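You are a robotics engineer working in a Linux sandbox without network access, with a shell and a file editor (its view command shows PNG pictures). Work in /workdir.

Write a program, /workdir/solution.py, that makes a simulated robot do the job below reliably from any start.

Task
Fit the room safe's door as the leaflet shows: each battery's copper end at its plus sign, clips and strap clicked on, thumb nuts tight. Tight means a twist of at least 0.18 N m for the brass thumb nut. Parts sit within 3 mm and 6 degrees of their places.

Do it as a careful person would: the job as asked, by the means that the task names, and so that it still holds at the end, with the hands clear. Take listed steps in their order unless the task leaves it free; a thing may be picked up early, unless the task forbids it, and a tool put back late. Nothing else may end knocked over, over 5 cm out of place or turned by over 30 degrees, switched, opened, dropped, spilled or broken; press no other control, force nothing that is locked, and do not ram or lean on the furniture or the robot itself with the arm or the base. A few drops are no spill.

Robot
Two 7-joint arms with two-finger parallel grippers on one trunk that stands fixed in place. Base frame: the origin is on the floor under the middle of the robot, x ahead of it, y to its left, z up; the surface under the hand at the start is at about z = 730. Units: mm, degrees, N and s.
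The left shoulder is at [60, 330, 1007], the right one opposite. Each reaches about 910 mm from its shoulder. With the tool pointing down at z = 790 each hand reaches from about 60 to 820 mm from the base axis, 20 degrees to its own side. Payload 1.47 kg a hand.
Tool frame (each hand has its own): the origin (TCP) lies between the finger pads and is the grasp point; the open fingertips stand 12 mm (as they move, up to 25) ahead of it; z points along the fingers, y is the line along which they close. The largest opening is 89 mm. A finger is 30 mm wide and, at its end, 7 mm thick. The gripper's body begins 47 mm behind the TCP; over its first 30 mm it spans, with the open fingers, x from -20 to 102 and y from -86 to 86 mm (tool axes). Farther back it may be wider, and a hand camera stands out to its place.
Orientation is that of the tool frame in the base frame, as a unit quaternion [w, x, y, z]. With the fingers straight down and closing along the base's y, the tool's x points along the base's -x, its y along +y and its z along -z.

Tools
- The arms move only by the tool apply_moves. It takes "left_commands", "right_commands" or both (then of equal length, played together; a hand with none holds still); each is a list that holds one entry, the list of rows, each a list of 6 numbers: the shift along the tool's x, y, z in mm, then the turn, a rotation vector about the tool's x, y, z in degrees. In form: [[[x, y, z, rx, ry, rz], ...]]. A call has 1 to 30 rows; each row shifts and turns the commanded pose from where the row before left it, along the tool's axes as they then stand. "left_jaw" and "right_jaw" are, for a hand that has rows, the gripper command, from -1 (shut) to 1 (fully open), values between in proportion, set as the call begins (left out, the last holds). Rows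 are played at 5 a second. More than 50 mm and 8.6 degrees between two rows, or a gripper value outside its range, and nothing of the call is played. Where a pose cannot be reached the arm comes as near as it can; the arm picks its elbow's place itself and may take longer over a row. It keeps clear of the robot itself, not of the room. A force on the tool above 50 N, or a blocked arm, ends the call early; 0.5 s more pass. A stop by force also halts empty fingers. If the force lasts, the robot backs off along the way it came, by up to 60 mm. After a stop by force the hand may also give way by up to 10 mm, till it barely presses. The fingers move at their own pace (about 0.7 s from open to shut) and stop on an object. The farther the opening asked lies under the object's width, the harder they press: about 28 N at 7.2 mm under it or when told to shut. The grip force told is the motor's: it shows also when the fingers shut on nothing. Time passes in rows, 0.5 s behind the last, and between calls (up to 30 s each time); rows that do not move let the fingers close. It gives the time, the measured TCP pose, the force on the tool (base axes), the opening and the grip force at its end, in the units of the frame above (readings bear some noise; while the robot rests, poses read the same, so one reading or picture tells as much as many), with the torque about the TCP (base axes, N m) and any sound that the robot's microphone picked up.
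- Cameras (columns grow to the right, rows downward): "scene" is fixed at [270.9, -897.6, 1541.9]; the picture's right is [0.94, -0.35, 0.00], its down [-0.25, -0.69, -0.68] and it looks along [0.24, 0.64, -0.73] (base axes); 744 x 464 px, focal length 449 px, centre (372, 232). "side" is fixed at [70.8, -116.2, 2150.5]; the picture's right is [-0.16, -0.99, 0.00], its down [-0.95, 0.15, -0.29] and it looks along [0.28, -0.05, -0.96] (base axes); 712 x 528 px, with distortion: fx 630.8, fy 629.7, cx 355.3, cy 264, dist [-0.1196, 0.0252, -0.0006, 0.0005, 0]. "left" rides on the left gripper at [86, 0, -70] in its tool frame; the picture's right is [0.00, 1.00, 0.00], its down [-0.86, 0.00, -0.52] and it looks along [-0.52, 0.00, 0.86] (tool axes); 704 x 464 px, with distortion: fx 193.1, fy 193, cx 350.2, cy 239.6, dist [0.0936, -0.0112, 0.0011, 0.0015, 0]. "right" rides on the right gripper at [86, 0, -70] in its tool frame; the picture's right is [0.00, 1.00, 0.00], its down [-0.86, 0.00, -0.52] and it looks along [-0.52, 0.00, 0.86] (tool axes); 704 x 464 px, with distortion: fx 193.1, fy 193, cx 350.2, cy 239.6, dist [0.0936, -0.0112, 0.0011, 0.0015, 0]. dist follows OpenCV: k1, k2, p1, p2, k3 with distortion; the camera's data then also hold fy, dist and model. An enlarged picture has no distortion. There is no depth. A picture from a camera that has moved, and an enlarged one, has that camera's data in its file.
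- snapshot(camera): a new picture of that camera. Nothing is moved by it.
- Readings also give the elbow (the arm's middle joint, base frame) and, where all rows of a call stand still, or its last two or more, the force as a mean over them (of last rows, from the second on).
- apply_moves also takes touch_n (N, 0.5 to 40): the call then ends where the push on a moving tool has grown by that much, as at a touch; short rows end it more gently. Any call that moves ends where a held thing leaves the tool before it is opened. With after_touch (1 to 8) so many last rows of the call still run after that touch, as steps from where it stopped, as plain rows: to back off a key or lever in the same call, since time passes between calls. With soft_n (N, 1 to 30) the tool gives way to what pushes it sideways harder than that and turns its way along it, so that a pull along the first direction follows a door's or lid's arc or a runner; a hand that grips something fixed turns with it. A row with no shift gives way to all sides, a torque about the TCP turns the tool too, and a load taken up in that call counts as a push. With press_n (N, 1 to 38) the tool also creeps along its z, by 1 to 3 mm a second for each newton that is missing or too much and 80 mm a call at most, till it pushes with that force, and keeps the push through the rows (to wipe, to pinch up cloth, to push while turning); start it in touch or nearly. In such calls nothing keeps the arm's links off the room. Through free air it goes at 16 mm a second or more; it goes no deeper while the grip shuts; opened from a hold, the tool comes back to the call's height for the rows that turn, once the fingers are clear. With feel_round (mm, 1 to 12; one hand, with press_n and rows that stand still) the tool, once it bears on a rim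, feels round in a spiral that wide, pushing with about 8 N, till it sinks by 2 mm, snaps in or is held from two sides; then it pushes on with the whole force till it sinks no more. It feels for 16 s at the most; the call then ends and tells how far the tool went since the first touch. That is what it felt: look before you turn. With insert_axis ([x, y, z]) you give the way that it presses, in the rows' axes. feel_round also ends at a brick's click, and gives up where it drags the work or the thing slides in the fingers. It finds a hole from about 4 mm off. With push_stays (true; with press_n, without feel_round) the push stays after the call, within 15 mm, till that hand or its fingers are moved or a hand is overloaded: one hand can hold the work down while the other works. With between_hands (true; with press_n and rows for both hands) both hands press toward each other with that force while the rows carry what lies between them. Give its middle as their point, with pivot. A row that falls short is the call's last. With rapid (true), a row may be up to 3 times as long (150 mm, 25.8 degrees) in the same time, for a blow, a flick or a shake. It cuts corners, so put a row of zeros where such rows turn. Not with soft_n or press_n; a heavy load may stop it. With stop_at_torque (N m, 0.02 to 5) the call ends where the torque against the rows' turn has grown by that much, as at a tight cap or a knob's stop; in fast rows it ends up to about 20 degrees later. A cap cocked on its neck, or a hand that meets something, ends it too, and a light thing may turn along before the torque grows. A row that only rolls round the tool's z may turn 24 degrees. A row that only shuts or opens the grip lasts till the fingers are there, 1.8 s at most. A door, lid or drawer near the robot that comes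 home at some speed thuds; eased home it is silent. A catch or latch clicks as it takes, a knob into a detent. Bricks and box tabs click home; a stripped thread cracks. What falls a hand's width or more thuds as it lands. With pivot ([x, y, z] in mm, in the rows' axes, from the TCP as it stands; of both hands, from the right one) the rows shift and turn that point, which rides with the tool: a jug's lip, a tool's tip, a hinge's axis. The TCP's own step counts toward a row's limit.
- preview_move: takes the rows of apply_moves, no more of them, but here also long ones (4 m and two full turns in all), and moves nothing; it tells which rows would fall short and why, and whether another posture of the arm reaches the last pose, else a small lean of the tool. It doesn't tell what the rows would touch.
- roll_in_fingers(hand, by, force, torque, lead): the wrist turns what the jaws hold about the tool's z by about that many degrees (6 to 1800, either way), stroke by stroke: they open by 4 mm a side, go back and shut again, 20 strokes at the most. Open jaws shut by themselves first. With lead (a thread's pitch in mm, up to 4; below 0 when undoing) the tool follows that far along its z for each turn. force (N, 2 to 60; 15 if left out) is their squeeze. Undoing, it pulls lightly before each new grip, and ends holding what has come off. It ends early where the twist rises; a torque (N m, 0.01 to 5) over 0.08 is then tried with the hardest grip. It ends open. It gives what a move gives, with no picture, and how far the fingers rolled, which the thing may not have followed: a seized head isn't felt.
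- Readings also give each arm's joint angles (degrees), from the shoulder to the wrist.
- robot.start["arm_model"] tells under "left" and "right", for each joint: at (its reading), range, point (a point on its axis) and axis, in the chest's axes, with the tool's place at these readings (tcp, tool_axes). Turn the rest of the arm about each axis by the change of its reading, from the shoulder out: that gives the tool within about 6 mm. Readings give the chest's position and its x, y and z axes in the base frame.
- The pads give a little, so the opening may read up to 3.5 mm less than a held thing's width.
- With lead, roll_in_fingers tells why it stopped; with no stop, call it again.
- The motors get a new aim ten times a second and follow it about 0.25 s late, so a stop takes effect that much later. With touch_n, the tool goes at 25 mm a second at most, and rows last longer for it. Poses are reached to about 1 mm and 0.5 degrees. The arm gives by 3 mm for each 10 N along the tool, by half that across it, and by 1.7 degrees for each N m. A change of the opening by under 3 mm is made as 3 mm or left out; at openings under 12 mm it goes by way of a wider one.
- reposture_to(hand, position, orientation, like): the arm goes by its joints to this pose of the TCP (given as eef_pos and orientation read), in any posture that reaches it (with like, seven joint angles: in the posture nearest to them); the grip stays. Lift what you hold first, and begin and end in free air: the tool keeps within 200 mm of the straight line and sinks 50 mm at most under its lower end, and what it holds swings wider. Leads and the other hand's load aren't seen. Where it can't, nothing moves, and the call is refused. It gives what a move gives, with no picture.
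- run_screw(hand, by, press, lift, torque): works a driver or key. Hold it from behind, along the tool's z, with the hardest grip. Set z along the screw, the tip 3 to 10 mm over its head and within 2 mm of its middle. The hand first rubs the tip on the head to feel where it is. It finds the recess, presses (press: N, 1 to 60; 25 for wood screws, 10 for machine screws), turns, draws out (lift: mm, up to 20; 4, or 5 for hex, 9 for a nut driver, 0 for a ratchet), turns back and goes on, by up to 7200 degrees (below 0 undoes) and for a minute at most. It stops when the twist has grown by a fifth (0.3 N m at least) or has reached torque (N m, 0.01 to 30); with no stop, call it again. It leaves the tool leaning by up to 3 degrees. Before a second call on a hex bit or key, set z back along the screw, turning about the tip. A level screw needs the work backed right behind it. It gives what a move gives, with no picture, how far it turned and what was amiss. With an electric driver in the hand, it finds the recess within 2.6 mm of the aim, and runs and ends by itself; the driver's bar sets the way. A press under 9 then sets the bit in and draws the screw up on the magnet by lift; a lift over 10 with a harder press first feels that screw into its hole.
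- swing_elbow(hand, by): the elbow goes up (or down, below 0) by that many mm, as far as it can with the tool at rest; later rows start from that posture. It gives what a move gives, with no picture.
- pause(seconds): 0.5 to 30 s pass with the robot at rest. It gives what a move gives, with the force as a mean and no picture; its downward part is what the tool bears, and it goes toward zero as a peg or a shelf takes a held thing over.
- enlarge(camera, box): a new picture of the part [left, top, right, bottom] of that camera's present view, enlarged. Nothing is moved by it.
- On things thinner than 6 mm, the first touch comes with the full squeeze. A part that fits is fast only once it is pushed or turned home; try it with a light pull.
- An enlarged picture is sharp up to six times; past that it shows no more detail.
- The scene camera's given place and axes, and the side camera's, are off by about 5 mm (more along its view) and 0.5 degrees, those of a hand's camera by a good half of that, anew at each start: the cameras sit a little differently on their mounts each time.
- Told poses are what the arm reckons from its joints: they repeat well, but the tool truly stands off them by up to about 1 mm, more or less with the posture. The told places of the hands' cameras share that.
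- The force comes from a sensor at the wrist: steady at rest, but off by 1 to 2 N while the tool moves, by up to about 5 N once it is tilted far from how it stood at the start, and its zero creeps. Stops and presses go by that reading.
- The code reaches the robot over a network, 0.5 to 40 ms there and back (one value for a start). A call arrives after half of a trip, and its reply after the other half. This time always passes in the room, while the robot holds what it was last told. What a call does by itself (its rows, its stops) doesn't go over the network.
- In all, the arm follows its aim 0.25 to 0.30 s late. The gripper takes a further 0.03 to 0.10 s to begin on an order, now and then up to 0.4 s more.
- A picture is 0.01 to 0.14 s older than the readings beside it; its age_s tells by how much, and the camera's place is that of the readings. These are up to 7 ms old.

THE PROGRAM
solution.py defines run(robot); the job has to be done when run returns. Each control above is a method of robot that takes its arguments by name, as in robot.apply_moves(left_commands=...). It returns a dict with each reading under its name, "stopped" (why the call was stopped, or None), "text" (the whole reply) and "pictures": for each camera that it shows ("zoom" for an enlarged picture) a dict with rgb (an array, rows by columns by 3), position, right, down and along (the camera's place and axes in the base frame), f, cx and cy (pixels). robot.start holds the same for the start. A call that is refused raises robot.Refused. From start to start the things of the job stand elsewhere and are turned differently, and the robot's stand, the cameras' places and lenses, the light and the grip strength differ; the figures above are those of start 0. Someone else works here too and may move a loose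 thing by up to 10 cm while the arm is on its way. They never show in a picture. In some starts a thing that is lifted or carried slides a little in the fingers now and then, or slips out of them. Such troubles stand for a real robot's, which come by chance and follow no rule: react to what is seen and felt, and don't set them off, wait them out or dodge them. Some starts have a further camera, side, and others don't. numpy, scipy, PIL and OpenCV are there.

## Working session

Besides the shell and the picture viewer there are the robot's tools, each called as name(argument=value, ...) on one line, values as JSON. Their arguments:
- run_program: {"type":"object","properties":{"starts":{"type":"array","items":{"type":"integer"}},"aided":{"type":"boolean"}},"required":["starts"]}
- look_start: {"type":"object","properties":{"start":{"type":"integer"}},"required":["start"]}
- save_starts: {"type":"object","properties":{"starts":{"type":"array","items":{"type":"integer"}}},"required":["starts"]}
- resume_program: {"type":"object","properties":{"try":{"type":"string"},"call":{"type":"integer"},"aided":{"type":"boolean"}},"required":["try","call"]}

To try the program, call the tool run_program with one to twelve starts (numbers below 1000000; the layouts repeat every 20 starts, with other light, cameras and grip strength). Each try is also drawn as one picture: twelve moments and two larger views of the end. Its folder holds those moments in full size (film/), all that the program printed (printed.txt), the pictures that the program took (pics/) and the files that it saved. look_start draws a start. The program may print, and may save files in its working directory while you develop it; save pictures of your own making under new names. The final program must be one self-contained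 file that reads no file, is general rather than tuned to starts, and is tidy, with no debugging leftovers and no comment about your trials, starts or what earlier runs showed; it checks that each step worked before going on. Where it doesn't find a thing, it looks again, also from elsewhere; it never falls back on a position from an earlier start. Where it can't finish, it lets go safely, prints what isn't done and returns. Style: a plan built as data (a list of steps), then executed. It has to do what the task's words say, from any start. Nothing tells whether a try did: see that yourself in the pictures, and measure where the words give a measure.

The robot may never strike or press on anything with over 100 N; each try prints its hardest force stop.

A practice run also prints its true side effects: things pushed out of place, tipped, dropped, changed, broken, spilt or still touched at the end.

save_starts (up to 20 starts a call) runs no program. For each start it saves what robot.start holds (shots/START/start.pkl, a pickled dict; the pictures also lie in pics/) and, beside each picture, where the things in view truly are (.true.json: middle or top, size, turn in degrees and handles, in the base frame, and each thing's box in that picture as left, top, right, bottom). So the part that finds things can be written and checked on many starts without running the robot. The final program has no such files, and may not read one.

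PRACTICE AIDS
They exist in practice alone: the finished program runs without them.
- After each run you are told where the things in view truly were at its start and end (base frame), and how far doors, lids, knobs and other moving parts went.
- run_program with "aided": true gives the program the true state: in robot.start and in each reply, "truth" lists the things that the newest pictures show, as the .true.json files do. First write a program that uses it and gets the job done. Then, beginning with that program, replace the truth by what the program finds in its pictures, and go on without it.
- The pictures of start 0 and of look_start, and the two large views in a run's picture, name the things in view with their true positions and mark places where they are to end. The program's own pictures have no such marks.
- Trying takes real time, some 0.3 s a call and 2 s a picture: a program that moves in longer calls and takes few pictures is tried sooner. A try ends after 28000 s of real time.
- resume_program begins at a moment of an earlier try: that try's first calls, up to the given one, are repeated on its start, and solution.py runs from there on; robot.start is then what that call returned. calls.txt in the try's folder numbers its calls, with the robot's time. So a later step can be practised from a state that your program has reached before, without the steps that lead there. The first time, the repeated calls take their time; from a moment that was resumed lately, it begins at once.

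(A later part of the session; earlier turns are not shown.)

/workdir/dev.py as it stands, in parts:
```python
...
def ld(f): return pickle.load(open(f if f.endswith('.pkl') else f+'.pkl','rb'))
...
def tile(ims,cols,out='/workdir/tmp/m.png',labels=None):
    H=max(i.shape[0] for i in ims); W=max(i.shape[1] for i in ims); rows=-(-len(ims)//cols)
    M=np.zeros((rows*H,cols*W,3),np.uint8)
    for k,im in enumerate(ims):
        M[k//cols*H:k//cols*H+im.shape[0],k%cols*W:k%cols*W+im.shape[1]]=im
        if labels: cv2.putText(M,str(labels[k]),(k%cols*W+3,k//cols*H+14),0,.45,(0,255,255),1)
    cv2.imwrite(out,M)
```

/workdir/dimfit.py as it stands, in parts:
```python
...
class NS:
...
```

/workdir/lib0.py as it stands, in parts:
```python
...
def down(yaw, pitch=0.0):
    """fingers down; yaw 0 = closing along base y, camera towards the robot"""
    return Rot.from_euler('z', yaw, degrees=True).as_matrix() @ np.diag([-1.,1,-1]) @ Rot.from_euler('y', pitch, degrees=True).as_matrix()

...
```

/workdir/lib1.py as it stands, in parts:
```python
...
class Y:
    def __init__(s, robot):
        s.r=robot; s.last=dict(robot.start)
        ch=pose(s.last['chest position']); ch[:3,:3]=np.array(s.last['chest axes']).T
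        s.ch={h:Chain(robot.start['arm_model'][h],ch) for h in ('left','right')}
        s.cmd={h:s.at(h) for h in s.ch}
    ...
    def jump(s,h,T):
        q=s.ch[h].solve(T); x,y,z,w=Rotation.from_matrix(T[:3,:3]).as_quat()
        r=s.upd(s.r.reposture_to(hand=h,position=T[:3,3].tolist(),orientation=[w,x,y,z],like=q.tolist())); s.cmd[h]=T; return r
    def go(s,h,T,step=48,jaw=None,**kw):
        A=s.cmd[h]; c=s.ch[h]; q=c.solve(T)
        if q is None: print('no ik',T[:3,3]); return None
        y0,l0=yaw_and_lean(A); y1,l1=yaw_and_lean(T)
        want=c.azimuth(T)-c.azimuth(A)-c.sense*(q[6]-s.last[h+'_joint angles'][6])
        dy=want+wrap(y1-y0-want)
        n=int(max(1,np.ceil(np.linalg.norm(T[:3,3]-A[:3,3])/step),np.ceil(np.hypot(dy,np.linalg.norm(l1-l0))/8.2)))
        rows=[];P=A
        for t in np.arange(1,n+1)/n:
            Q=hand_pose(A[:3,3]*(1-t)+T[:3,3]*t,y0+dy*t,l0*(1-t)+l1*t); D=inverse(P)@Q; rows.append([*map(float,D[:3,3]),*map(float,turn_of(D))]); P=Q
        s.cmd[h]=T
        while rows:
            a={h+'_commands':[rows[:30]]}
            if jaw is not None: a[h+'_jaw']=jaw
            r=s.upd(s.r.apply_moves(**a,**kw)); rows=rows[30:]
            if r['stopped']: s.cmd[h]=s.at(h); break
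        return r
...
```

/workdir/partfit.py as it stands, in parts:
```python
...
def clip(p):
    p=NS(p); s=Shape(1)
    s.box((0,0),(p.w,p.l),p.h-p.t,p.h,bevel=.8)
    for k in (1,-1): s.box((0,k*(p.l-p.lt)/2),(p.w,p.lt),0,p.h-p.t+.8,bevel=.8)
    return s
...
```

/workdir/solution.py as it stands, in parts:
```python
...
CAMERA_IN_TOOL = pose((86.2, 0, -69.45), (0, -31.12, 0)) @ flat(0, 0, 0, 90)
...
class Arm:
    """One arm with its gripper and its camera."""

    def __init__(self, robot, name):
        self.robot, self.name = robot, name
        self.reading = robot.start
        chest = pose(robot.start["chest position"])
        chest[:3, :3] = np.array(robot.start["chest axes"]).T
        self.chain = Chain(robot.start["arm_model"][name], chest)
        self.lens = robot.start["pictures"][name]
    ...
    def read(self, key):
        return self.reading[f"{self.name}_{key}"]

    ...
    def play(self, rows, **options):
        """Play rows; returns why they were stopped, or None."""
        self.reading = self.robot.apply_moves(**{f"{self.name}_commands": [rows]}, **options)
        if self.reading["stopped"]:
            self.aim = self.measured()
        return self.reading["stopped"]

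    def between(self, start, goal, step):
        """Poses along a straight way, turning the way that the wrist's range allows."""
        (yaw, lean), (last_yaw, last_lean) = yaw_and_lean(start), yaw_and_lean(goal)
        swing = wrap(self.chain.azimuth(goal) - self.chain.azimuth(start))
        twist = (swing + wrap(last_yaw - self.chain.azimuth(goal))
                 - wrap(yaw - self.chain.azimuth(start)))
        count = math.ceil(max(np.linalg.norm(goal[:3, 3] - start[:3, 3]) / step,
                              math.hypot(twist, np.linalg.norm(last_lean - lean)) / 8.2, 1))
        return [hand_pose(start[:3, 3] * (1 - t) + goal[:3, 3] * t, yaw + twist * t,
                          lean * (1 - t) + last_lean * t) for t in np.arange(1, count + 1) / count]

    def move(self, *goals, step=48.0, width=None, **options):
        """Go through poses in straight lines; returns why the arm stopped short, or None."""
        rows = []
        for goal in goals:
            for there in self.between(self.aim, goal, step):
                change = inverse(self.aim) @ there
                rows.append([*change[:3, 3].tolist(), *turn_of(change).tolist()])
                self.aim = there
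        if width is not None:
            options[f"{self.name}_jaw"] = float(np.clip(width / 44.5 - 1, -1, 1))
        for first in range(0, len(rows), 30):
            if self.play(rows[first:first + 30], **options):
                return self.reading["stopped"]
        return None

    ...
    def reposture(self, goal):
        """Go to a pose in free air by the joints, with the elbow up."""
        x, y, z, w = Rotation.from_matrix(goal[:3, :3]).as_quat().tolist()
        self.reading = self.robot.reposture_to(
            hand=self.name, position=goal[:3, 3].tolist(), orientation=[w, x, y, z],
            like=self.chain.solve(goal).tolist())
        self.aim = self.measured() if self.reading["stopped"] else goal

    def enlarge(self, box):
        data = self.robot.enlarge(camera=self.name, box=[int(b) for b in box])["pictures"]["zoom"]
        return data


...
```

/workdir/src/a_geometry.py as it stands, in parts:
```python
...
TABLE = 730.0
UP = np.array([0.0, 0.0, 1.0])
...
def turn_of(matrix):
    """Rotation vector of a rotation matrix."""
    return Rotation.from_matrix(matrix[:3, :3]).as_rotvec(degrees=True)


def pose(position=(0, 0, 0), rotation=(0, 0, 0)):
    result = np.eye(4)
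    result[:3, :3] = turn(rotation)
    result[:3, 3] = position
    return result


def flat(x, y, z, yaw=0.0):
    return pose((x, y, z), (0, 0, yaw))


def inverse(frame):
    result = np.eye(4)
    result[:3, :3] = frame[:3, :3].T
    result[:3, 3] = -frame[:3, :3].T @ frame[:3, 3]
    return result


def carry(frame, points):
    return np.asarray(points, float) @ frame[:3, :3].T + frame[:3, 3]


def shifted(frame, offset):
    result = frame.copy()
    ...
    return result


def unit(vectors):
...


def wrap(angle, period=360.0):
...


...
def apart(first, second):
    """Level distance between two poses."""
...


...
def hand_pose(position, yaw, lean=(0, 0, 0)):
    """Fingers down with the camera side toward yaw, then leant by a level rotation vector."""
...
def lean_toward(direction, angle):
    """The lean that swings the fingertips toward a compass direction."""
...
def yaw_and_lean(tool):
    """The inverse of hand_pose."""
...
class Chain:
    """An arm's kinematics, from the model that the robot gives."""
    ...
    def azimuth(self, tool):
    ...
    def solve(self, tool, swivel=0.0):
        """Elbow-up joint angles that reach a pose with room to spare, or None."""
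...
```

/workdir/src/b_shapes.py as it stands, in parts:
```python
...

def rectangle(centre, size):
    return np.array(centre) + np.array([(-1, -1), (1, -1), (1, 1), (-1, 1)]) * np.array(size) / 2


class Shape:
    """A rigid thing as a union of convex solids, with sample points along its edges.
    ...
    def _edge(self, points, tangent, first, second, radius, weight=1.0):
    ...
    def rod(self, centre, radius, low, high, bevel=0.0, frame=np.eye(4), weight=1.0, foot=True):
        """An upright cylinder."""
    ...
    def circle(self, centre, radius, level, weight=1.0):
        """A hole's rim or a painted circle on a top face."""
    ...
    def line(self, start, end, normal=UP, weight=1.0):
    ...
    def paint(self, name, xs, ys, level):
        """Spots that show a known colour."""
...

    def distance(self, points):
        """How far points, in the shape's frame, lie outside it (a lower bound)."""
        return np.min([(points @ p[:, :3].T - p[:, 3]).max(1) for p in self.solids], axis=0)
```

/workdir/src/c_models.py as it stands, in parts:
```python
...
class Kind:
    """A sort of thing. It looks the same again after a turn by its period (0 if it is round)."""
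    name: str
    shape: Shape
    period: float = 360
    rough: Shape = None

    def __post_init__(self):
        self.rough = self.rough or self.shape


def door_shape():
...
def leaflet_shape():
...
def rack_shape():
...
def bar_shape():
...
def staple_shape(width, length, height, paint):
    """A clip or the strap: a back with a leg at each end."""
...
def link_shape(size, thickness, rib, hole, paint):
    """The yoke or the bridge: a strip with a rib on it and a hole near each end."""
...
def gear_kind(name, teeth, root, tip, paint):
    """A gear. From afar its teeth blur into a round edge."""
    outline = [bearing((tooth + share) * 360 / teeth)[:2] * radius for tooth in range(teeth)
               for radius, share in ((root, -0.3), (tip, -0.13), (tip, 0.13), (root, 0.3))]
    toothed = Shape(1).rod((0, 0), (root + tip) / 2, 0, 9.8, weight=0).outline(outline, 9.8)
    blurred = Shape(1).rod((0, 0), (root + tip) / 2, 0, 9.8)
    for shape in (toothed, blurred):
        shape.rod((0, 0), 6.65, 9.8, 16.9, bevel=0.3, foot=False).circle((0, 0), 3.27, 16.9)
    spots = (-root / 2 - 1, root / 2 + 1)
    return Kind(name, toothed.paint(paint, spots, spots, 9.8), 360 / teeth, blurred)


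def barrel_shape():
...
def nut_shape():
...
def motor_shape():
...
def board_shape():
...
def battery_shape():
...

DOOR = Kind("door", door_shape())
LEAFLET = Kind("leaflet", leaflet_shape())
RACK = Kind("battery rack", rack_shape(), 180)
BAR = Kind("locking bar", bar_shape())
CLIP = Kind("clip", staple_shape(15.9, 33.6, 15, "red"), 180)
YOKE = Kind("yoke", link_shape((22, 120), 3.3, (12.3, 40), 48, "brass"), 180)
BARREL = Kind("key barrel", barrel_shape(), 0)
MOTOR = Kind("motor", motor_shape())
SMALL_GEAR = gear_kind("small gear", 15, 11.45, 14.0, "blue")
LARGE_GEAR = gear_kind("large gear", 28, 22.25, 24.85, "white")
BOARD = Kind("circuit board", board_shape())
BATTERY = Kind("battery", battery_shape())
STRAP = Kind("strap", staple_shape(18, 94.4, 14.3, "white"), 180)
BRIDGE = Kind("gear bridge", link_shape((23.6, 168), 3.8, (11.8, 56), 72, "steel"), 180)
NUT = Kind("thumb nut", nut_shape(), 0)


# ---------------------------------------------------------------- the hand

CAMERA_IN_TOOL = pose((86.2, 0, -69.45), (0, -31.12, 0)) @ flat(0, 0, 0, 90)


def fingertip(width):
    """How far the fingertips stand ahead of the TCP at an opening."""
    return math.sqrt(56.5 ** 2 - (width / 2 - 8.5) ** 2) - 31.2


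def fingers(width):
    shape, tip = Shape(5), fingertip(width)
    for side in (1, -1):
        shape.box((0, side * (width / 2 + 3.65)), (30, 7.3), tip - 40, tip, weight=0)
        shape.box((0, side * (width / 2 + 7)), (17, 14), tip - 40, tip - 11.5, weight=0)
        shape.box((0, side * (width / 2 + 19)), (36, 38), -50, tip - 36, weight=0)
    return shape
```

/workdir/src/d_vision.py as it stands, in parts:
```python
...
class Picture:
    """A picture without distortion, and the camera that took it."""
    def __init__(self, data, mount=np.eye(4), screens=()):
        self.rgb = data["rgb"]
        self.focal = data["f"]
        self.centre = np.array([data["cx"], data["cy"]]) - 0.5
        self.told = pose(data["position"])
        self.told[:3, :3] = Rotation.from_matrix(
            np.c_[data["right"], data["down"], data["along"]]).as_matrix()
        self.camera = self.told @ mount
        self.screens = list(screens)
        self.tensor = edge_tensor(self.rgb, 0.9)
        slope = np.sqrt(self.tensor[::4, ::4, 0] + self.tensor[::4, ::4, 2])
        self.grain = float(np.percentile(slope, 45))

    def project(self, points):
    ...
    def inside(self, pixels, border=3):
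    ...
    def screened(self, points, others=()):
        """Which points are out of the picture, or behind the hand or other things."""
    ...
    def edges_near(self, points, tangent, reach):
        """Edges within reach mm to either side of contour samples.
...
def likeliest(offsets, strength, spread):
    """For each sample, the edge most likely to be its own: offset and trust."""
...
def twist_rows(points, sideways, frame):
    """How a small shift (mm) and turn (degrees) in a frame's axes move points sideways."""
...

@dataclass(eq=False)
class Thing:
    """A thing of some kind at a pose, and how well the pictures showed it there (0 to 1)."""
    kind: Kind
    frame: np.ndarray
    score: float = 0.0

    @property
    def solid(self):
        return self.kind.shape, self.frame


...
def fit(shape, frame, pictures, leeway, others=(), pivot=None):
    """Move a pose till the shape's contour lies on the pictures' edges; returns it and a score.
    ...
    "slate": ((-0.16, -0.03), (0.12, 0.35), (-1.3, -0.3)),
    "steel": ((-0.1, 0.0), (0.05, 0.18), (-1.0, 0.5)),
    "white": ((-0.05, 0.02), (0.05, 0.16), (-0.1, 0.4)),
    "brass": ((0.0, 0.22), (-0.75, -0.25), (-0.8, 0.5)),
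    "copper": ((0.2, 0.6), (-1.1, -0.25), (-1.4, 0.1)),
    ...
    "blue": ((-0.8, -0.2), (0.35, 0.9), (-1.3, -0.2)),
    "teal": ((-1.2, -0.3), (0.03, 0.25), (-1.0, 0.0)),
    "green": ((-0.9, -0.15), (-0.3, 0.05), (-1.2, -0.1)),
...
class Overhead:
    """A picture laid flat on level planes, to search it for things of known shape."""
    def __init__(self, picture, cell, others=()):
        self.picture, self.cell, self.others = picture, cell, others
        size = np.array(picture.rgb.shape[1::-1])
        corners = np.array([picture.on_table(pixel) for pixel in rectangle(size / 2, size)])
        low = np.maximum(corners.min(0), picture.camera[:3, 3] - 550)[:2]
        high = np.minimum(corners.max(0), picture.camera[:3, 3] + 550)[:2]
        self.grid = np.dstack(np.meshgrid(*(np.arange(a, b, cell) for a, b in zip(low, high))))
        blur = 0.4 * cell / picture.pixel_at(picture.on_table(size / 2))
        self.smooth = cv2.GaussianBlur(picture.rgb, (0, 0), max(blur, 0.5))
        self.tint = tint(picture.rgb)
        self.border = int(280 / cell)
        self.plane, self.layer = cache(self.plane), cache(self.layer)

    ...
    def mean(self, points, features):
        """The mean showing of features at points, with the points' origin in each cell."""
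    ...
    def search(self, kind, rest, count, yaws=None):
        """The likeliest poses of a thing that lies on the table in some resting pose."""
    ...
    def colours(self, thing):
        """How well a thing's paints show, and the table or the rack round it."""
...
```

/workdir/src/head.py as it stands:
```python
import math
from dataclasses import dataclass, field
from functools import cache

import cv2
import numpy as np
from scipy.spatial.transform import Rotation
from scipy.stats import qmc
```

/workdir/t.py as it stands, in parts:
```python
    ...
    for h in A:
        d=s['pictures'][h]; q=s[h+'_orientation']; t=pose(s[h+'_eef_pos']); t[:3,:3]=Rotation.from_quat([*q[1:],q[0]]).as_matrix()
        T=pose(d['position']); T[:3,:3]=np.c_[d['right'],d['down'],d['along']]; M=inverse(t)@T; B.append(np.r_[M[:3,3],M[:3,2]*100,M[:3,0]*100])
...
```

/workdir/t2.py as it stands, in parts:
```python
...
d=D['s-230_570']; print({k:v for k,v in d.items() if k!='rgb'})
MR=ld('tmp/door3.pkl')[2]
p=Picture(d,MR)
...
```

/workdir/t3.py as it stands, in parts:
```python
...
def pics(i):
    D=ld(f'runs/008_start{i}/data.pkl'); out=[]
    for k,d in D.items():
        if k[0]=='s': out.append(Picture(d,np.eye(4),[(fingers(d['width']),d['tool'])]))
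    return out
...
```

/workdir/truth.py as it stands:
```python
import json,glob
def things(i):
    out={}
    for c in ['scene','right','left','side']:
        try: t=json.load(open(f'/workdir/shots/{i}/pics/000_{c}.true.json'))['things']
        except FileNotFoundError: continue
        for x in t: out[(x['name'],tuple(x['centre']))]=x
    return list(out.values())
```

```bash
cd /workdir && cat > t6.py <<'EOF'
from dimfit import *
def fing(p,w):
    p=NS(p); s=Shape(.7); tip=p.t0-p.L+np.sqrt(p.L**2-(w/2-p.c)**2)
    for k in (1,-1):
        for a,b in [((15,2.8,-p.za),(15,5.8,-p.za)),((15,p.yo,-3),(15,p.yo,-10)),((p.xr,p.ro-3.3,-p.rz),(p.xr,p.ro-.7,-p.rz)),((p.xr,p.ro,-p.rz-1.5),(p.xr,p.ro2,-30)),((-9,p.yi,-p.pz),(9,p.yi,-p.pz)),((-p.px,p.yi,-6),(-p.px,p.yi,-26))]:
            n=[4,10,4,20,22,22][len(s.paints)%6]; s.paints.append(0)
            a,b=[np.array([q[0],k*(w/2+q[1]),tip+q[2]]) for q in (a,b)]
            s._edge(np.linspace(a,b,n),unit(b-a),-UP,-UP,0)
    return s
par=dict(t0=25.3,L=56.5,c=8.5,za=1.5,yo=7.35,ro=13.9,ro2=13.9,rz=11.7,yi=-.3,pz=2.2,px=13,xr=8)
C=[]
for i in (0,5,7,11,13,14,15,17):
    D=ld(f'runs/008_start{i}/data.pkl')
    for h in ('right','left'):
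        ds=[D[f'{h}_f{w}'] for w in (20,50,89)]; ps=[Picture(d) for d in ds]
        T=ps[1].told@inverse(CAMERA_IN_TOOL); S=fing(par,ds[1]['width'])
        F,sc=fit(S,T,[ps[1]],(5,5,5,.3,.3,.3),pivot=T@pose((0,0,15)))
        C.append([ds,ps,inverse(T)@F,sc])
print([round(c[3],2) for c in C],[[d['width'] for d in c[0]] for c in C[:4]])
MR=ld('tmp/door3.pkl')[2]; N=CAMERA_IN_TOOL; anchor=N@inverse(MR)@inverse(N); print('anchor',anchor[:3,3],turn_of(anchor),'fit',C[0][2][:3,3],turn_of(C[0][2]))
C[0][2]=anchor
free=['L','c','za','yo','ro','ro2','rz','yi','pz','px','xr']; p0=dict(par); K=len(free); dw=np.zeros((16,3))
for sp in [.6,.5,.4,.3,.3,.2,.15,.15,.1,.1]:
    Js=[];R=[];Wt=[]
    for ci,(ds,ps,F,_) in enumerate(C):
        for j,(d,p) in enumerate(zip(ds,ps)):
            w=d['width']+dw[ci,j]; T=p.told@inverse(N)@F; S=fing(par,w); pts=carry(T,S.edges[:,:3]); tg=S.edges[:,3:6]@T[:3,:3].T
            sd,o,s=p.edges_near(pts,tg,max(2.5*sp,1)); r,t=likeliest(o,s,sp); t=t*p.inside(p.project(pts),5)
            J=np.zeros((len(r),K+96+48))
            for k,n in enumerate(free): J[:,k]=((carry(T,fing({**par,n:par[n]+1e-5},w).edges[:,:3])-pts)*sd).sum(1)/1e-5
            J[:,K+6*ci:K+6*ci+6]=twist_rows(pts,sd,T); J[:,K+96+3*ci+j]=((carry(T,fing(par,w+1e-5).edges[:,:3])-pts)*sd).sum(1)/1e-5
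            Js.append(J);R.append(r);Wt.append(t)
    J=np.vstack(Js);r=np.concatenate(R);w=np.concatenate(Wt)/.2**2
    cur=np.r_[[par[k]-p0[k] for k in free],np.concatenate([np.r_[c[2][:3,3],turn_of(c[2])] for c in C]),dw.ravel()]; cur[K:K+6]-=np.r_[anchor[:3,3],turn_of(anchor)]
    sds=np.r_[[2]*K,[.02]*3+[.02]*3,([3]*3+[.2]*3)*15,[.2]*48]
    x=np.linalg.solve(J.T@(J*w[:,None])+np.diag(1/sds**2),J.T@(w*r)-cur/sds**2); par.update({k:par[k]+v for k,v in zip(free,x)})
    for ci,c in enumerate(C): c[2]=c[2]@pose(x[K+6*ci:K+6*ci+3],x[K+6*ci+3:K+6*ci+6])
    dw+=x[K+96:].reshape(16,3)
print({k:round(float(v),2) for k,v in par.items()},w.mean()*.04,np.sqrt((w*r*r).sum()/w.sum()))
A=np.array([np.r_[c[2][:3,3],turn_of(c[2])] for c in C]); print(A.mean(0),A.std(0),'dw',dw.mean(0),dw.std(0))
for j in range(3):
    E=[]
    for ds,ps,F,_ in C:
        T=ps[j].told@inverse(N); G,sc=fit(fing(par,ds[j]['width']),T,[ps[j]],(5,5,5,.4,.4,.4),pivot=T@pose((0,0,15))); e=inverse(F)@inverse(T)@G; E.append(np.r_[carry(e,[0,0,15])-[0,0,15],turn_of(e),sc])
    print(j,np.mean(E,0),np.std(E,0),np.abs(E).max(0))
pickle.dump((par,[c[2] for c in C]),open('tmp/fing.pkl','wb'))
ims=[]
for ci in (0,3):
  for d,p in zip(*C[ci][:2]):
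    T=p.told@inverse(N)@C[ci][2]; S=fing(par,d['width'])
    im=(255*(p.rgb[:,:,::-1]/255.)**.6).astype(np.uint8)
    for u,v in p.project(carry(T,S.edges[:,:3])): cv2.circle(im,(int(u*16),int(v*16)),10,(0,0,255),-1,cv2.LINE_AA,4)
    ims.append(im)
tile(ims,3)
EOF
python t6.py
```

```text
[0.95, 0.95, 0.95, 0.92, 0.9, 0.94, 0.96, 0.96, 0.93, 0.95, 0.94, 0.96, 0.94, 0.94, 0.93, 0.94] [[19.6, 49.6, 88.7], [19.6, 49.6, 88.7], [19.6, 49.6, 88.8], [19.6, 49.6, 88.8]]
anchor [-2.69 -1.11 -1.23] [-0.1   0.03 -0.05] fit [-2.69 -1.33 -1.24] [-0.04  0.    0.03]
{'t0': 25.3, 'L': 55.25, 'c': 8.89, 'za': 1.46, 'yo': 7.08, 'ro': 14.04, 'ro2': 14.09, 'rz': 10.58, 'yi': 0.08, 'pz': 0.43, 'px': 15.44, 'xr': 6.95} 0.8023190887144577 0.026033311580181854
[ 0.81  0.25 -0.39 -0.03 -0.03 -0.01] [2.19 1.45 2.75 0.13 0.07 0.14] dw [-0.05 -0.05  0.11] [0.11 0.15 0.18]
0 [-0.13 -0.01  0.17  0.02  0.03  0.01  0.98] [0.27 0.02 0.35 0.09 0.07 0.1  0.01] [0.59 0.07 0.79 0.16 0.18 0.18 0.99]
1 [-0.08  0.    0.11  0.02  0.04  0.01  0.98] [0.23 0.02 0.28 0.09 0.07 0.1  0.01] [0.61 0.07 0.67 0.19 0.18 0.2  0.99]
2 [ 0.12 -0.   -0.15  0.02  0.03  0.02  0.97] [0.2  0.04 0.25 0.1  0.07 0.11 0.02] [0.86 0.08 1.07 0.21 0.16 0.22 0.99]
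```

View /workdir/tmp/m.png

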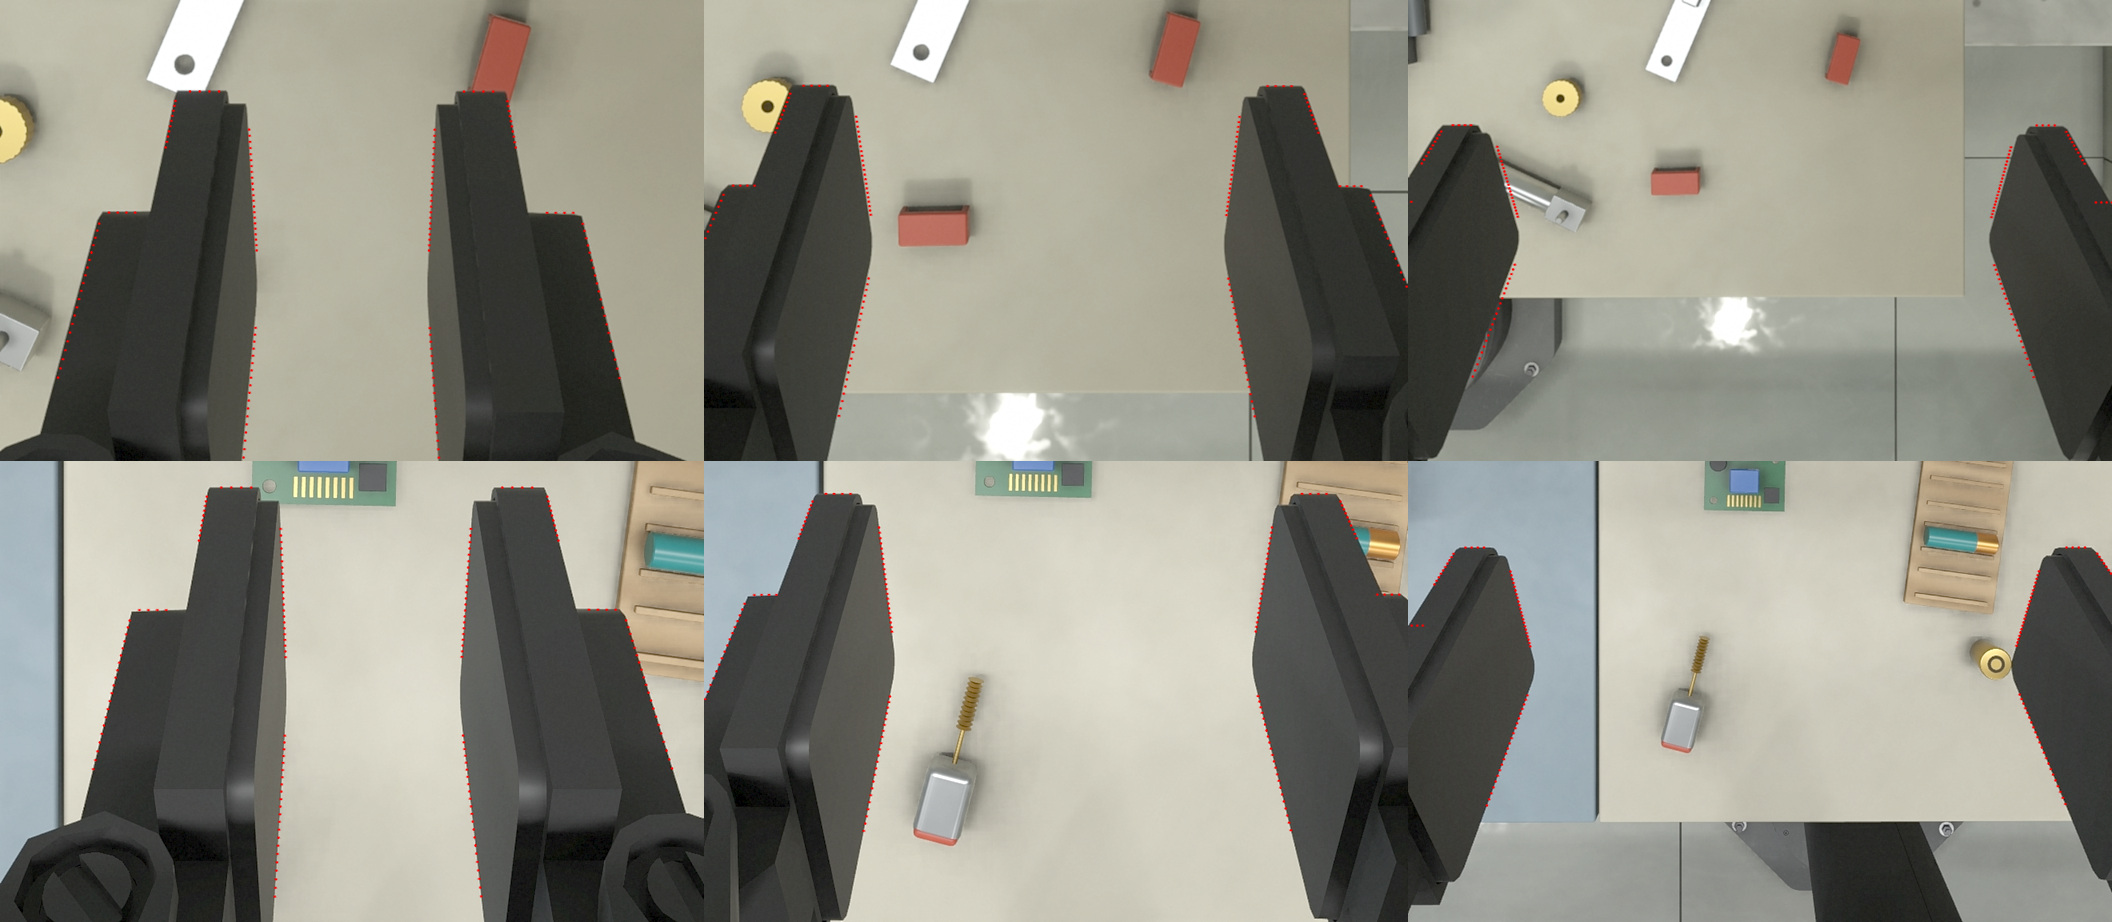

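```bash
cd /workdir && python - <<'EOF'
s=open('/workdir/src/b_shapes.py').read()
s=s[:s.index('    def distance(self')]
s+='''    def distance(self, points):
        """How near the nearest of some points, in the shape's frame, comes (a lower bound)."""
        low, high = self.hull.min(0) - FAR, self.hull.max(0) + FAR
        points = points[((points > low) & (points < high)).all(1)]
        if not len(points):
            return FAR
        return min(FAR, *((points @ p[:, :3].T - p[:, 3]).max(1).min() for p in self.solids))


def clearance(movers, obstacles):
    """The least gap between two lists of (shape, frame), up to FAR."""
    least = FAR
    for shape, frame in movers:
        for other, other_frame in obstacles:
            between = inverse(other_frame) @ frame
            gap = other.distance(carry(between, shape.hull))
            if gap < FAR:
                gap = min(gap, shape.distance(carry(inverse(between), other.hull)))
            least = min(least, gap)
    return least
'''
s=s.replace("def rectangle(","FAR = 25.0\n\n\ndef rectangle(")
open('/workdir/src/b_shapes.py','w').write(s)

s=open('/workdir/src/c_models.py').read()
s=s.replace('''@dataclass(eq=False)
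class Kind:''','''@dataclass(frozen=True)
class Grip:
    """Where the fingers can hold a part, in its frame."""
    width: float
    across: float  # The heading of the line on which they close; None for any.
    tips: tuple  # Heights for the fingertips, the best first.
    at: tuple = (0, 0)


@dataclass(eq=False)
class Kind:''')
s=s.replace('''    period: float = 360
    rough''','''    period: float = 360
    grips: tuple = ()
    rough''')
s=s.replace('''    return Kind(name, toothed.paint(paint, spots, spots, 9.8), 360 / teeth, blurred)''','''    grips = Grip(13.3, None, (11.2,)), Grip(2 * tip - 0.4, None, (3, 5))
    return Kind(name, toothed.paint(paint, spots, spots, 9.8), 360 / teeth, grips, blurred)''')
s=s[:s.index('DOOR = Kind')]+'''DOOR = Kind("door", door_shape())
LEAFLET = Kind("leaflet", leaflet_shape())
RACK = Kind("battery rack", rack_shape(), 180)
BAR = Kind("locking bar", bar_shape(), 360, (
    Grip(18, 90, (7,), (-36, 0)), Grip(18, 90, (9,), (-45, 0)),
    *(Grip(16.6, 90, (3,), (x, 0)) for x in (-10, 10, 30))))
CLIP = Kind("clip", staple_shape(15.9, 33.6, 15, "red"), 180, (
    Grip(33.6, 90, (4, 8)), Grip(15.9, 0, (4, 8))))
YOKE = Kind("yoke", link_shape((22, 120), 3.3, (12.3, 40), 48, "brass"), 180, (
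    Grip(12.3, 0, (6, 10)), Grip(40, 90, (6, 10)), *(Grip(12.3, 0, (6,), (0, y)) for y in (-18, 18))))
BARREL = Kind("key barrel", barrel_shape(), 0, (Grip(21.8, None, (12, 16)),))
MOTOR = Kind("motor", motor_shape(), 360, (
    Grip(24, 90, (7, 10), (-18, 0)), *(Grip(24, 90, (7,), (x, 0)) for x in (-30, -8))))
SMALL_GEAR = gear_kind("small gear", 15, 11.45, 14.0, "blue")
LARGE_GEAR = gear_kind("large gear", 28, 22.25, 24.85, "ivory")
BOARD = Kind("circuit board", board_shape(), 360, (Grip(15.4, 90, (10.5,)), Grip(20, 0, (10.5,))))
BATTERY = Kind("battery", battery_shape(), 360, (
    Grip(49.8, 0, (6,)), *(Grip(14, 90, (2.5, 5), (x, 0)) for x in (0, -14, 14, -24, 23))))
STRAP = Kind("strap", staple_shape(18, 94.4, 14.3, "white"), 180, (
    Grip(18, 0, (9,)), *(Grip(18, 0, (6,), (0, y)) for y in (-20, 20, -38, 38))))
BRIDGE = Kind("gear bridge", link_shape((23.6, 168), 3.8, (11.8, 56), 72, "steel"), 180, (
    Grip(11.8, 0, (6.5, 10)), Grip(56, 90, (6.5, 10)),
    *(Grip(11.8, 0, (6.5,), (0, y)) for y in (-22, 22))))
NUT = Kind("thumb nut", nut_shape(), 0, (Grip(25.2, None, (3.5, 6)),))


# ---------------------------------------------------------------- the hand

CAMERA_IN_TOOL = pose((86.2, 0, -69.45), (0, -31.12, 0)) @ flat(0, 0, 0, 90)
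HAND_BODY = (Shape(12).box((0, 0), (44, 172), -110, -47, weight=0)
             .box((82, 0), (44, 44), -110, -52, weight=0)
             .box((21, 0), (166, 96), -160, -75, weight=0).rod((0, 0), 52, -300, -160, weight=0))


def fingertip(width):
    """How far the fingertips stand ahead of the TCP at an opening."""
    return math.sqrt(55.25 ** 2 - (width / 2 - 8.9) ** 2) - 29.95


@cache
def fingers(width, play=0.0):
    """The room that the fingers take at an opening and at up to play mm more."""
    shape, tip = Shape(4), fingertip(width)
    for side in (1, -1):
        for breadth, thickness, low, high in ((30, 7.2, tip - 40, tip), (16, 14.1, tip - 40, tip - 10.5),
                                              (36, 38, -50, tip - 36)):
            depth = thickness + play / 2
            shape.box((0, side * (width + depth) / 2), (breadth, depth), low, high, weight=0)
    return shape


def finger_outline(width):
    """The lines along which the hand's camera sees the fingers against the background."""
    shape, tip = Shape(0.8), fingertip(width)
    lines = [((15, 2.8, -1.46), (15, 5.8, -1.46)), ((15, 7.08, -3), (15, 7.08, -10)),
             ((6.95, 10.7, -10.58), (6.95, 13.3, -10.58)), ((6.95, 14.05, -12), (6.95, 14.05, -30)),
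             ((-9, 0.08, -0.43), (9, 0.08, -0.43)), ((-15.44, 0.08, -6), (-15.44, 0.08, -26))]
    for ends in lines:
        for side in (1, -1):
            shape.line(*((x, side * (width / 2 + y), tip + z) for x, y, z in ends), -UP)
    return shape
'''
open('/workdir/src/c_models.py','w').write(s)

s=open('/workdir/src/d_vision.py').read()
s=s.replace('''    "brass":''','''    "ivory": ((-0.03, 0.02), (0.02, 0.07), (0.05, 0.4)),
    "brass":''')
s=s.replace('''"steel": ((-0.1, 0.0), (0.05, 0.18), (-1.0, 0.5))''','''"steel": ((-0.1, 0.0), (0.05, 0.18), (-1.0, 0.7))''')
s=s.replace('''"teal": ((-1.2,''','''"teal": ((-1.4,''')
s=s.replace("self.border = int(280 / cell)","self.border = 75")
s=s.replace("self.camera = self.told @ mount\n        self.screens = list(screens)","self.camera = self.told @ mount\n        self.tool = self.told @ inverse(CAMERA_IN_TOOL)\n        self.screens = [(shape, self.tool) for shape in screens]")
s+='''
    def recognise(self, kind, rest=np.eye(4), count=6, yaws=None):
        """Search for a kind of thing; gives what may be one, each fitted and scored."""
        found, picture = [], self.picture
        for thing in self.search(kind, rest, count, yaws):
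            if thing.score < 0.1:
                break
            leeway = (2 * self.cell, 2 * self.cell, 1, 0.3, 0.3, 10 / self.cell if kind.period > 90 else 0)
            thing.frame, score = fit(kind.rough, thing.frame, [picture], leeway, self.others,
                                     thing.frame @ inverse(rest))
            shown = ~picture.screened(carry(thing.frame, kind.rough.edges[:, :3]), self.others)
            thing.score = score * self.colours(thing) * min(1.0, 0.3 + shown.mean())
            found.append(thing)
        return found
'''
open('/workdir/src/d_vision.py','w').write(s)
EOF
cat > src/e_arm.py <<'EOF'


# ---------------------------------------------------------------- arms

class Trouble(Exception):
    """A step went otherwise than planned."""


def lens_pose(eye, yaw, pitch):
    """The tool pose whose camera, at eye, has its clear view pitched so far from straight down."""
    tool = hand_pose((0, 0, 0), yaw, lean_toward(yaw, pitch + 12))
    return shifted(tool, np.array(eye) - carry(tool, CAMERA_IN_TOOL[:3, 3]))


class Arm:
    """One arm with its gripper and its camera."""

    CLEAR_VIEW = (174, 50, 526, 282)

    def __init__(self, robot, name):
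        self.robot, self.name = robot, name
        self.reading = robot.start
        chest = pose(robot.start["chest position"])
        chest[:3, :3] = np.array(robot.start["chest axes"]).T
        self.chain = Chain(robot.start["arm_model"][name], chest)
        self.lens = robot.start["pictures"][name]
        self.mount = np.eye(4)
        self.aim = self.measured()
        outward = np.sign(self.chain.shoulder[1])
        self.berth = hand_pose(self.chain.shoulder + (300, 150 * outward, 70), 25 * outward)
        self.load, self.held = None, None
        self.heard = ""

    def read(self, key):
        return self.reading[f"{self.name}_{key}"]

    def measured(self):
        w, x, y, z = self.read("orientation")
        tool = pose(self.read("eef_pos"))
        tool[:3, :3] = Rotation.from_quat([x, y, z, w]).as_matrix()
        return tool

    def wrist_turn(self, tool):
        """How far the camera side is turned from pointing away from the shoulder."""
        return wrap(yaw_and_lean(tool)[0] - self.chain.azimuth(tool))

    def reaches(self, *tools):
        return all(abs(self.wrist_turn(tool)) < 150 and self.chain.solve(tool) is not None
                   for tool in tools)

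    def call(self, control, **arguments):
        """Use a control that moves the arm; returns why it stopped early, or None."""
        self.reading = getattr(self.robot, control)(**arguments)
        self.heard += self.reading["text"]
        if self.reading["stopped"]:
            self.aim = self.measured()
        return self.reading["stopped"]

    def between(self, start, goal, step=48.0):
        """Poses along a straight way, turning the way that the wrist's range allows."""
        (yaw, lean), last_lean = yaw_and_lean(start), yaw_and_lean(goal)[1]
        twist = (wrap(self.chain.azimuth(goal) - self.chain.azimuth(start))
                 + self.wrist_turn(goal) - self.wrist_turn(start))
        count = math.ceil(max(np.linalg.norm(goal[:3, 3] - start[:3, 3]) / step,
                              math.hypot(twist, np.linalg.norm(last_lean - lean)) / 8.2, 1))
        return [hand_pose(start[:3, 3] * (1 - t) + goal[:3, 3] * t, yaw + twist * t,
                          lean * (1 - t) + last_lean * t) for t in np.arange(1, count + 1) / count]

    def move(self, *goals, step=48.0, width=None, **options):
        """Go through poses in straight lines; returns why the arm stopped short, or None."""
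        rows = []
        for goal in goals:
            for there in self.between(self.aim, goal, step):
                change = inverse(self.aim) @ there
                rows.append([*change[:3, 3].tolist(), *turn_of(change).tolist()])
                self.aim = there
        if width is not None:
            options[f"{self.name}_jaw"] = float(np.clip(width / 44.5 - 1, -1, 1))
        for first in range(0, len(rows), 30):
            if self.call("apply_moves", **{f"{self.name}_commands": [rows[first:first + 30]]}, **options):
                return self.reading["stopped"]
        return None

    def go(self, *goals, **options):
        """Move through free air, and make sure of having got there."""
        stopped = self.move(*goals, **options)
        miss = inverse(self.aim) @ self.measured()
        if stopped or np.linalg.norm(miss[:3, 3]) > 5 or np.linalg.norm(turn_of(miss)) > 3:
            self.aim = self.measured()
            raise Trouble(f"the {self.name} arm fell short ({stopped or 'out of reach'})")

    def set_width(self, width):
        self.move(self.aim, width=width)

    def reposture(self, goal):
        """Go to a pose in free air by the joints, with the elbow up."""
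        x, y, z, w = Rotation.from_matrix(goal[:3, :3]).as_quat().tolist()
        self.aim = goal
        self.call("reposture_to", hand=self.name, position=goal[:3, 3].tolist(),
                  orientation=[w, x, y, z], like=self.chain.solve(goal).tolist())

    def look(self, box=CLEAR_VIEW):
        data = self.robot.enlarge(camera=self.name, box=[int(side) for side in box])
        return Picture(data["pictures"]["zoom"], self.mount, [fingers(round(self.read("width")))])

    def look_at(self, points, margin):
        """An enlarged picture of some points and of so many mm round them."""
        lens, local = self.lens, carry(inverse(self.measured() @ CAMERA_IN_TOOL @ self.mount), points)
        matrix = np.array([[lens["f"], 0, lens["cx"]], [0, lens["fy"], lens["cy"]], [0, 0, 1]])
        local[:, 2] = np.maximum(local[:, 2], np.linalg.norm(local[:, :2], axis=1) / 1.7)
        pixels = cv2.projectPoints(local, np.zeros(3), np.zeros(3), matrix, np.array(lens["dist"]))[0][:, 0]
        pad, size = margin * lens["f"] / local[:, 2].mean(), np.array(lens["rgb"].shape[1::-1])
        low, high = pixels.min(0) - pad, pixels.max(0) + pad
        half = size * np.clip(((high - low) / size).max(), 1 / 5, 1) / 2
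        middle = np.clip((low + high) / 2, half, size - half)
        return self.look([*(middle - half), *(middle + half)])

    def calibrate(self):
        """Learn how the camera sits on its mount, from where it sees its own fingers."""
        self.mount, offsets = np.eye(4), []
        for width, box in ((30, (280, 250, 420, 342)), (60, (255, 245, 445, 370))):
            self.set_width(width)
            picture = self.look(box)
            picture.screens = []
            frame, score = fit(finger_outline(self.read("width")), picture.tool, [picture],
                               (7, 7, 8, 0.3, 0.3, 0.3), pivot=picture.tool @ pose((0, 0, 15)))
            if score < 0.7:
                raise Trouble(f"the {self.name} camera doesn't show the fingers clearly")
            offset = inverse(frame) @ picture.tool
            offsets.append(np.r_[offset[:3, 3], turn_of(offset)])
        mean = np.mean(offsets, axis=0)
        self.mount = inverse(CAMERA_IN_TOOL) @ pose(mean[:3], mean[3:]) @ CAMERA_IN_TOOL
EOF
cat > src/f_bench.py <<'EOF'


# ---------------------------------------------------------------- the table

ON_TABLE = (5, 5, 0.6, 0.3, 0.3, 5)


def footprint(thing):
    return cv2.convexHull(carry(thing.frame, thing.kind.shape.hull)[:, :2].astype(np.float32))


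def overlap(first, second):
    """The share of the smaller footprint that the other one covers."""
    outlines = footprint(first), footprint(second)
    return cv2.intersectConvexConvex(*outlines)[0] / min(map(cv2.contourArea, outlines))


class Bench:
    """What is known of the things on the table."""

    def __init__(self, wanted):
        self.wanted = wanted
        self.door = self.leaflet = self.rack = None
        self.loose, self.fitted = [], []

    def fixtures(self):
        return [thing for thing in (self.door, self.leaflet, self.rack) if thing]

    def solids(self, but=None):
        return [thing.solid for thing in self.fixtures() + self.loose + self.fitted if thing is not but]

    def near(self, frame, radius, but=None):
        """The solids that may matter within a radius of a pose."""
        return [(shape, there) for shape, there in self.solids(but)
                if apart(frame, there) < radius + np.linalg.norm(shape.hull[:, :2], axis=1).max()]

    def lacking(self):
        have = Counter(thing.kind for thing in self.loose + self.fitted)
        return self.wanted - have

    def move_door(self, frame):
        change = frame @ inverse(self.door.frame)
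        for thing in [self.door] + self.fitted:
            thing.frame = change @ thing.frame

    def find_fixtures(self, pictures):
        """Find the door and the leaflet, which faces the robot."""
        doors, leaflets = [], []
        for picture in pictures:
            overhead = Overhead(picture, 4)
            doors += overhead.recognise(DOOR, count=2)
            leaflets += overhead.recognise(LEAFLET, count=3, yaws=(-40, 40))
        door, leaflet = (max(found, key=lambda thing: thing.score, default=None) for found in (doors, leaflets))
        if door and door.score > 0.4:
            if self.door:
                self.move_door(door.frame)
            self.door = self.door or door
        if leaflet and leaflet.score > 0.4:
            self.leaflet = leaflet

    def find_parts(self, pictures):
        """Add what the pictures show of the parts that are lacking, and of the rack."""
        lacking, found = self.lacking() + Counter({RACK: self.rack is None}), []
        screens = [thing.solid for thing in (self.door, self.leaflet) if thing]
        for picture in pictures:
            overhead = Overhead(picture, 2, screens)
            for kind in lacking:
                found += [(thing, picture) for thing in overhead.recognise(kind)]
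        for thing, picture in sorted(found, key=lambda pair: (pair[0].kind is not RACK, -pair[0].score)):
            if thing.score < 0.4 or lacking[thing.kind] < 1:
                continue
            under = [other for other in self.fixtures() + self.loose if overlap(thing, other) > 0.25]
            if under == [self.rack] and thing.kind is BATTERY:
                sight = picture.camera[:3, 3] - thing.frame[:3, 3]
                thing.frame = shifted(thing.frame, sight * (TABLE + 6 - thing.frame[2, 3]) / sight[2])
            elif under:
                continue
            lacking[thing.kind] -= 1
            if thing.kind is RACK:
                self.rack = thing
            else:
                self.loose.append(thing)

    def free_spots(self, radius):
        """Places on the table, among the things seen there, with that much room round them."""
        outlines = [footprint(thing) for thing in self.fixtures() + self.loose]
        self.ground = cv2.convexHull(np.vstack(outlines[:1] + outlines[2:] + [getattr(self, "ground", outlines[0])]))
        low, high = self.ground.min(0)[0], self.ground.max(0)[0]
        return [(x, y) for x in np.arange(low[0], high[0], 20.0) for y in np.arange(low[1], high[1], 20.0)
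                if cv2.pointPolygonTest(self.ground, (x, y), True) > 0.5 * radius
                and all(cv2.pointPolygonTest(outline, (x, y), True) < -radius for outline in outlines)]
EOF
sed -i 's/^from dataclasses/from collections import Counter\nfrom dataclasses/' src/head.py
cat > t3.py <<'EOF'
from dev import *
import time,truth
WANT=Counter({BAR:2,CLIP:2,YOKE:1,BARREL:1,MOTOR:1,SMALL_GEAR:1,LARGE_GEAR:1,BOARD:1,BATTERY:4,STRAP:1,BRIDGE:1,NUT:2})
NAME={'guide clip':'clip','worm motor':'motor','double-a battery':'battery'}
if __name__=='__main__':
  ims=[]; FM=ld('tmp/fing.pkl')[1]; N=CAMERA_IN_TOOL; Bs={}
  for n,i in enumerate((0,5,7,11,13,14,15,17)):
    D=ld(f'runs/008_start{i}/data.pkl'); M={h:inverse(N)@inverse(FM[2*n+k])@N for k,h in enumerate(('right','left'))}
    P=[Picture(d,M[d['hand']],[fingers(round(d['width']))]) for k,d in D.items() if k[0]=='s']
    t=time.time(); B=Bench(WANT); B.find_fixtures(P); t1=time.time(); B.find_parts(P)
    err=[]
    for tr in truth.things(i):
        c=[th for th in B.loose if th.kind.name==NAME.get(tr['name'],tr['name'])]
        if c:
            th=min(c,key=lambda th:np.hypot(*(th.frame[:2,3]-tr['centre'][:2]))); err.append(np.hypot(*(th.frame[:2,3]-tr['centre'][:2])))
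            if th.kind.period>90 and abs(wrap(turn_of(th.frame)[2]-tr['turn_deg'],th.kind.period))>3: print('yaw',tr['name'],turn_of(th.frame),tr['turn_deg'])
    print(i,'%.1f %.1f'%(t1-t,time.time()-t1),'door %.2f leaf %.2f rack %.2f'%(B.door.score,B.leaflet.score,B.rack.score),[k.name for k in B.lacking()],'err',np.sort(err)[-3:],'low',[(t.kind.name,round(t.score,2)) for t in sorted(B.loose,key=lambda t:t.score)[:3]])
    im=np.full((400,620,3),40,np.uint8)
    for th in B.fixtures()+B.loose: cv2.polylines(im,[(np.array([400,900])-footprint(th)[:,0,::-1]).astype(np.int32)//2],True,(255,255,255))
    for x,y in B.free_spots(40): cv2.circle(im,(int(400-y)//2,int(900-x)//2),1,(0,255,0))
    ims.append(im); Bs[i]=[(t.kind.name,t.frame) for t in B.fixtures()+B.loose]
  tile(ims,3); pickle.dump(Bs,open('tmp/benches.pkl','wb'))
EOF
python -c "
import truth; print(truth.things(0)[1])"
```

```text
{'name': 'locking bar', 'centre': [407.0, -270.0, 745.0], 'size': [108.0, 18.0, 31.0], 'yaw': -63.0, 'tilt': 0, 'foot_top_z': [730.0, 761.0], 'box': [379, 273, 420, 306]}
```

```bash
cd /workdir && sed -i "s/turn_deg/yaw/g" t3.py && python t3.py
```

```text
0 2.6 19.7 door 0.64 leaf 0.80 rack 0.63 [] err [2.4  2.89 4.45] low [('locking bar', 0.62), ('yoke', 0.63), ('small gear', 0.64)]
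5 2.4 19.7 door 0.70 leaf 0.81 rack 0.70 [] err [3.18 3.19 4.44] low [('large gear', 0.54), ('clip', 0.66), ('small gear', 0.69)]
7 2.3 20.2 door 0.69 leaf 0.68 rack 0.70 [] err [3.07 3.15 3.18] low [('large gear', 0.57), ('small gear', 0.63), ('yoke', 0.69)]
11 2.2 19.8 door 0.69 leaf 0.79 rack 0.67 [] err [3.02 3.14 3.39] low [('large gear', 0.64), ('small gear', 0.67), ('locking bar', 0.68)]
13 2.3 20.2 door 0.69 leaf 0.81 rack 0.68 [] err [3.62 3.69 4.29] low [('small gear', 0.53), ('locking bar', np.float32(0.54)), ('large gear', 0.66)]
yaw worm motor [ 0.01 -0.02 33.69] 30.0
14 2.2 20.2 door 0.67 leaf 0.83 rack 0.66 [] err [2.47 2.97 4.43] low [('locking bar', 0.53), ('small gear', 0.56), ('battery', 0.65)]
yaw worm motor [  0.    -0.01 -48.57] -45.0
15 2.3 21.2 door 0.66 leaf 0.82 rack 0.71 [] err [3.08 3.09 3.59] low [('locking bar', 0.49), ('small gear', 0.6), ('large gear', np.float64(0.65))]
yaw locking bar [  -0.     -0.   -124.32] -92.0
17 2.7 20.6 door 0.66 leaf 0.79 rack 0.70 [] err [ 2.65  3.51 79.67] low [('large gear', np.float64(0.59)), ('small gear', 0.62), ('locking bar', 0.63)]
```

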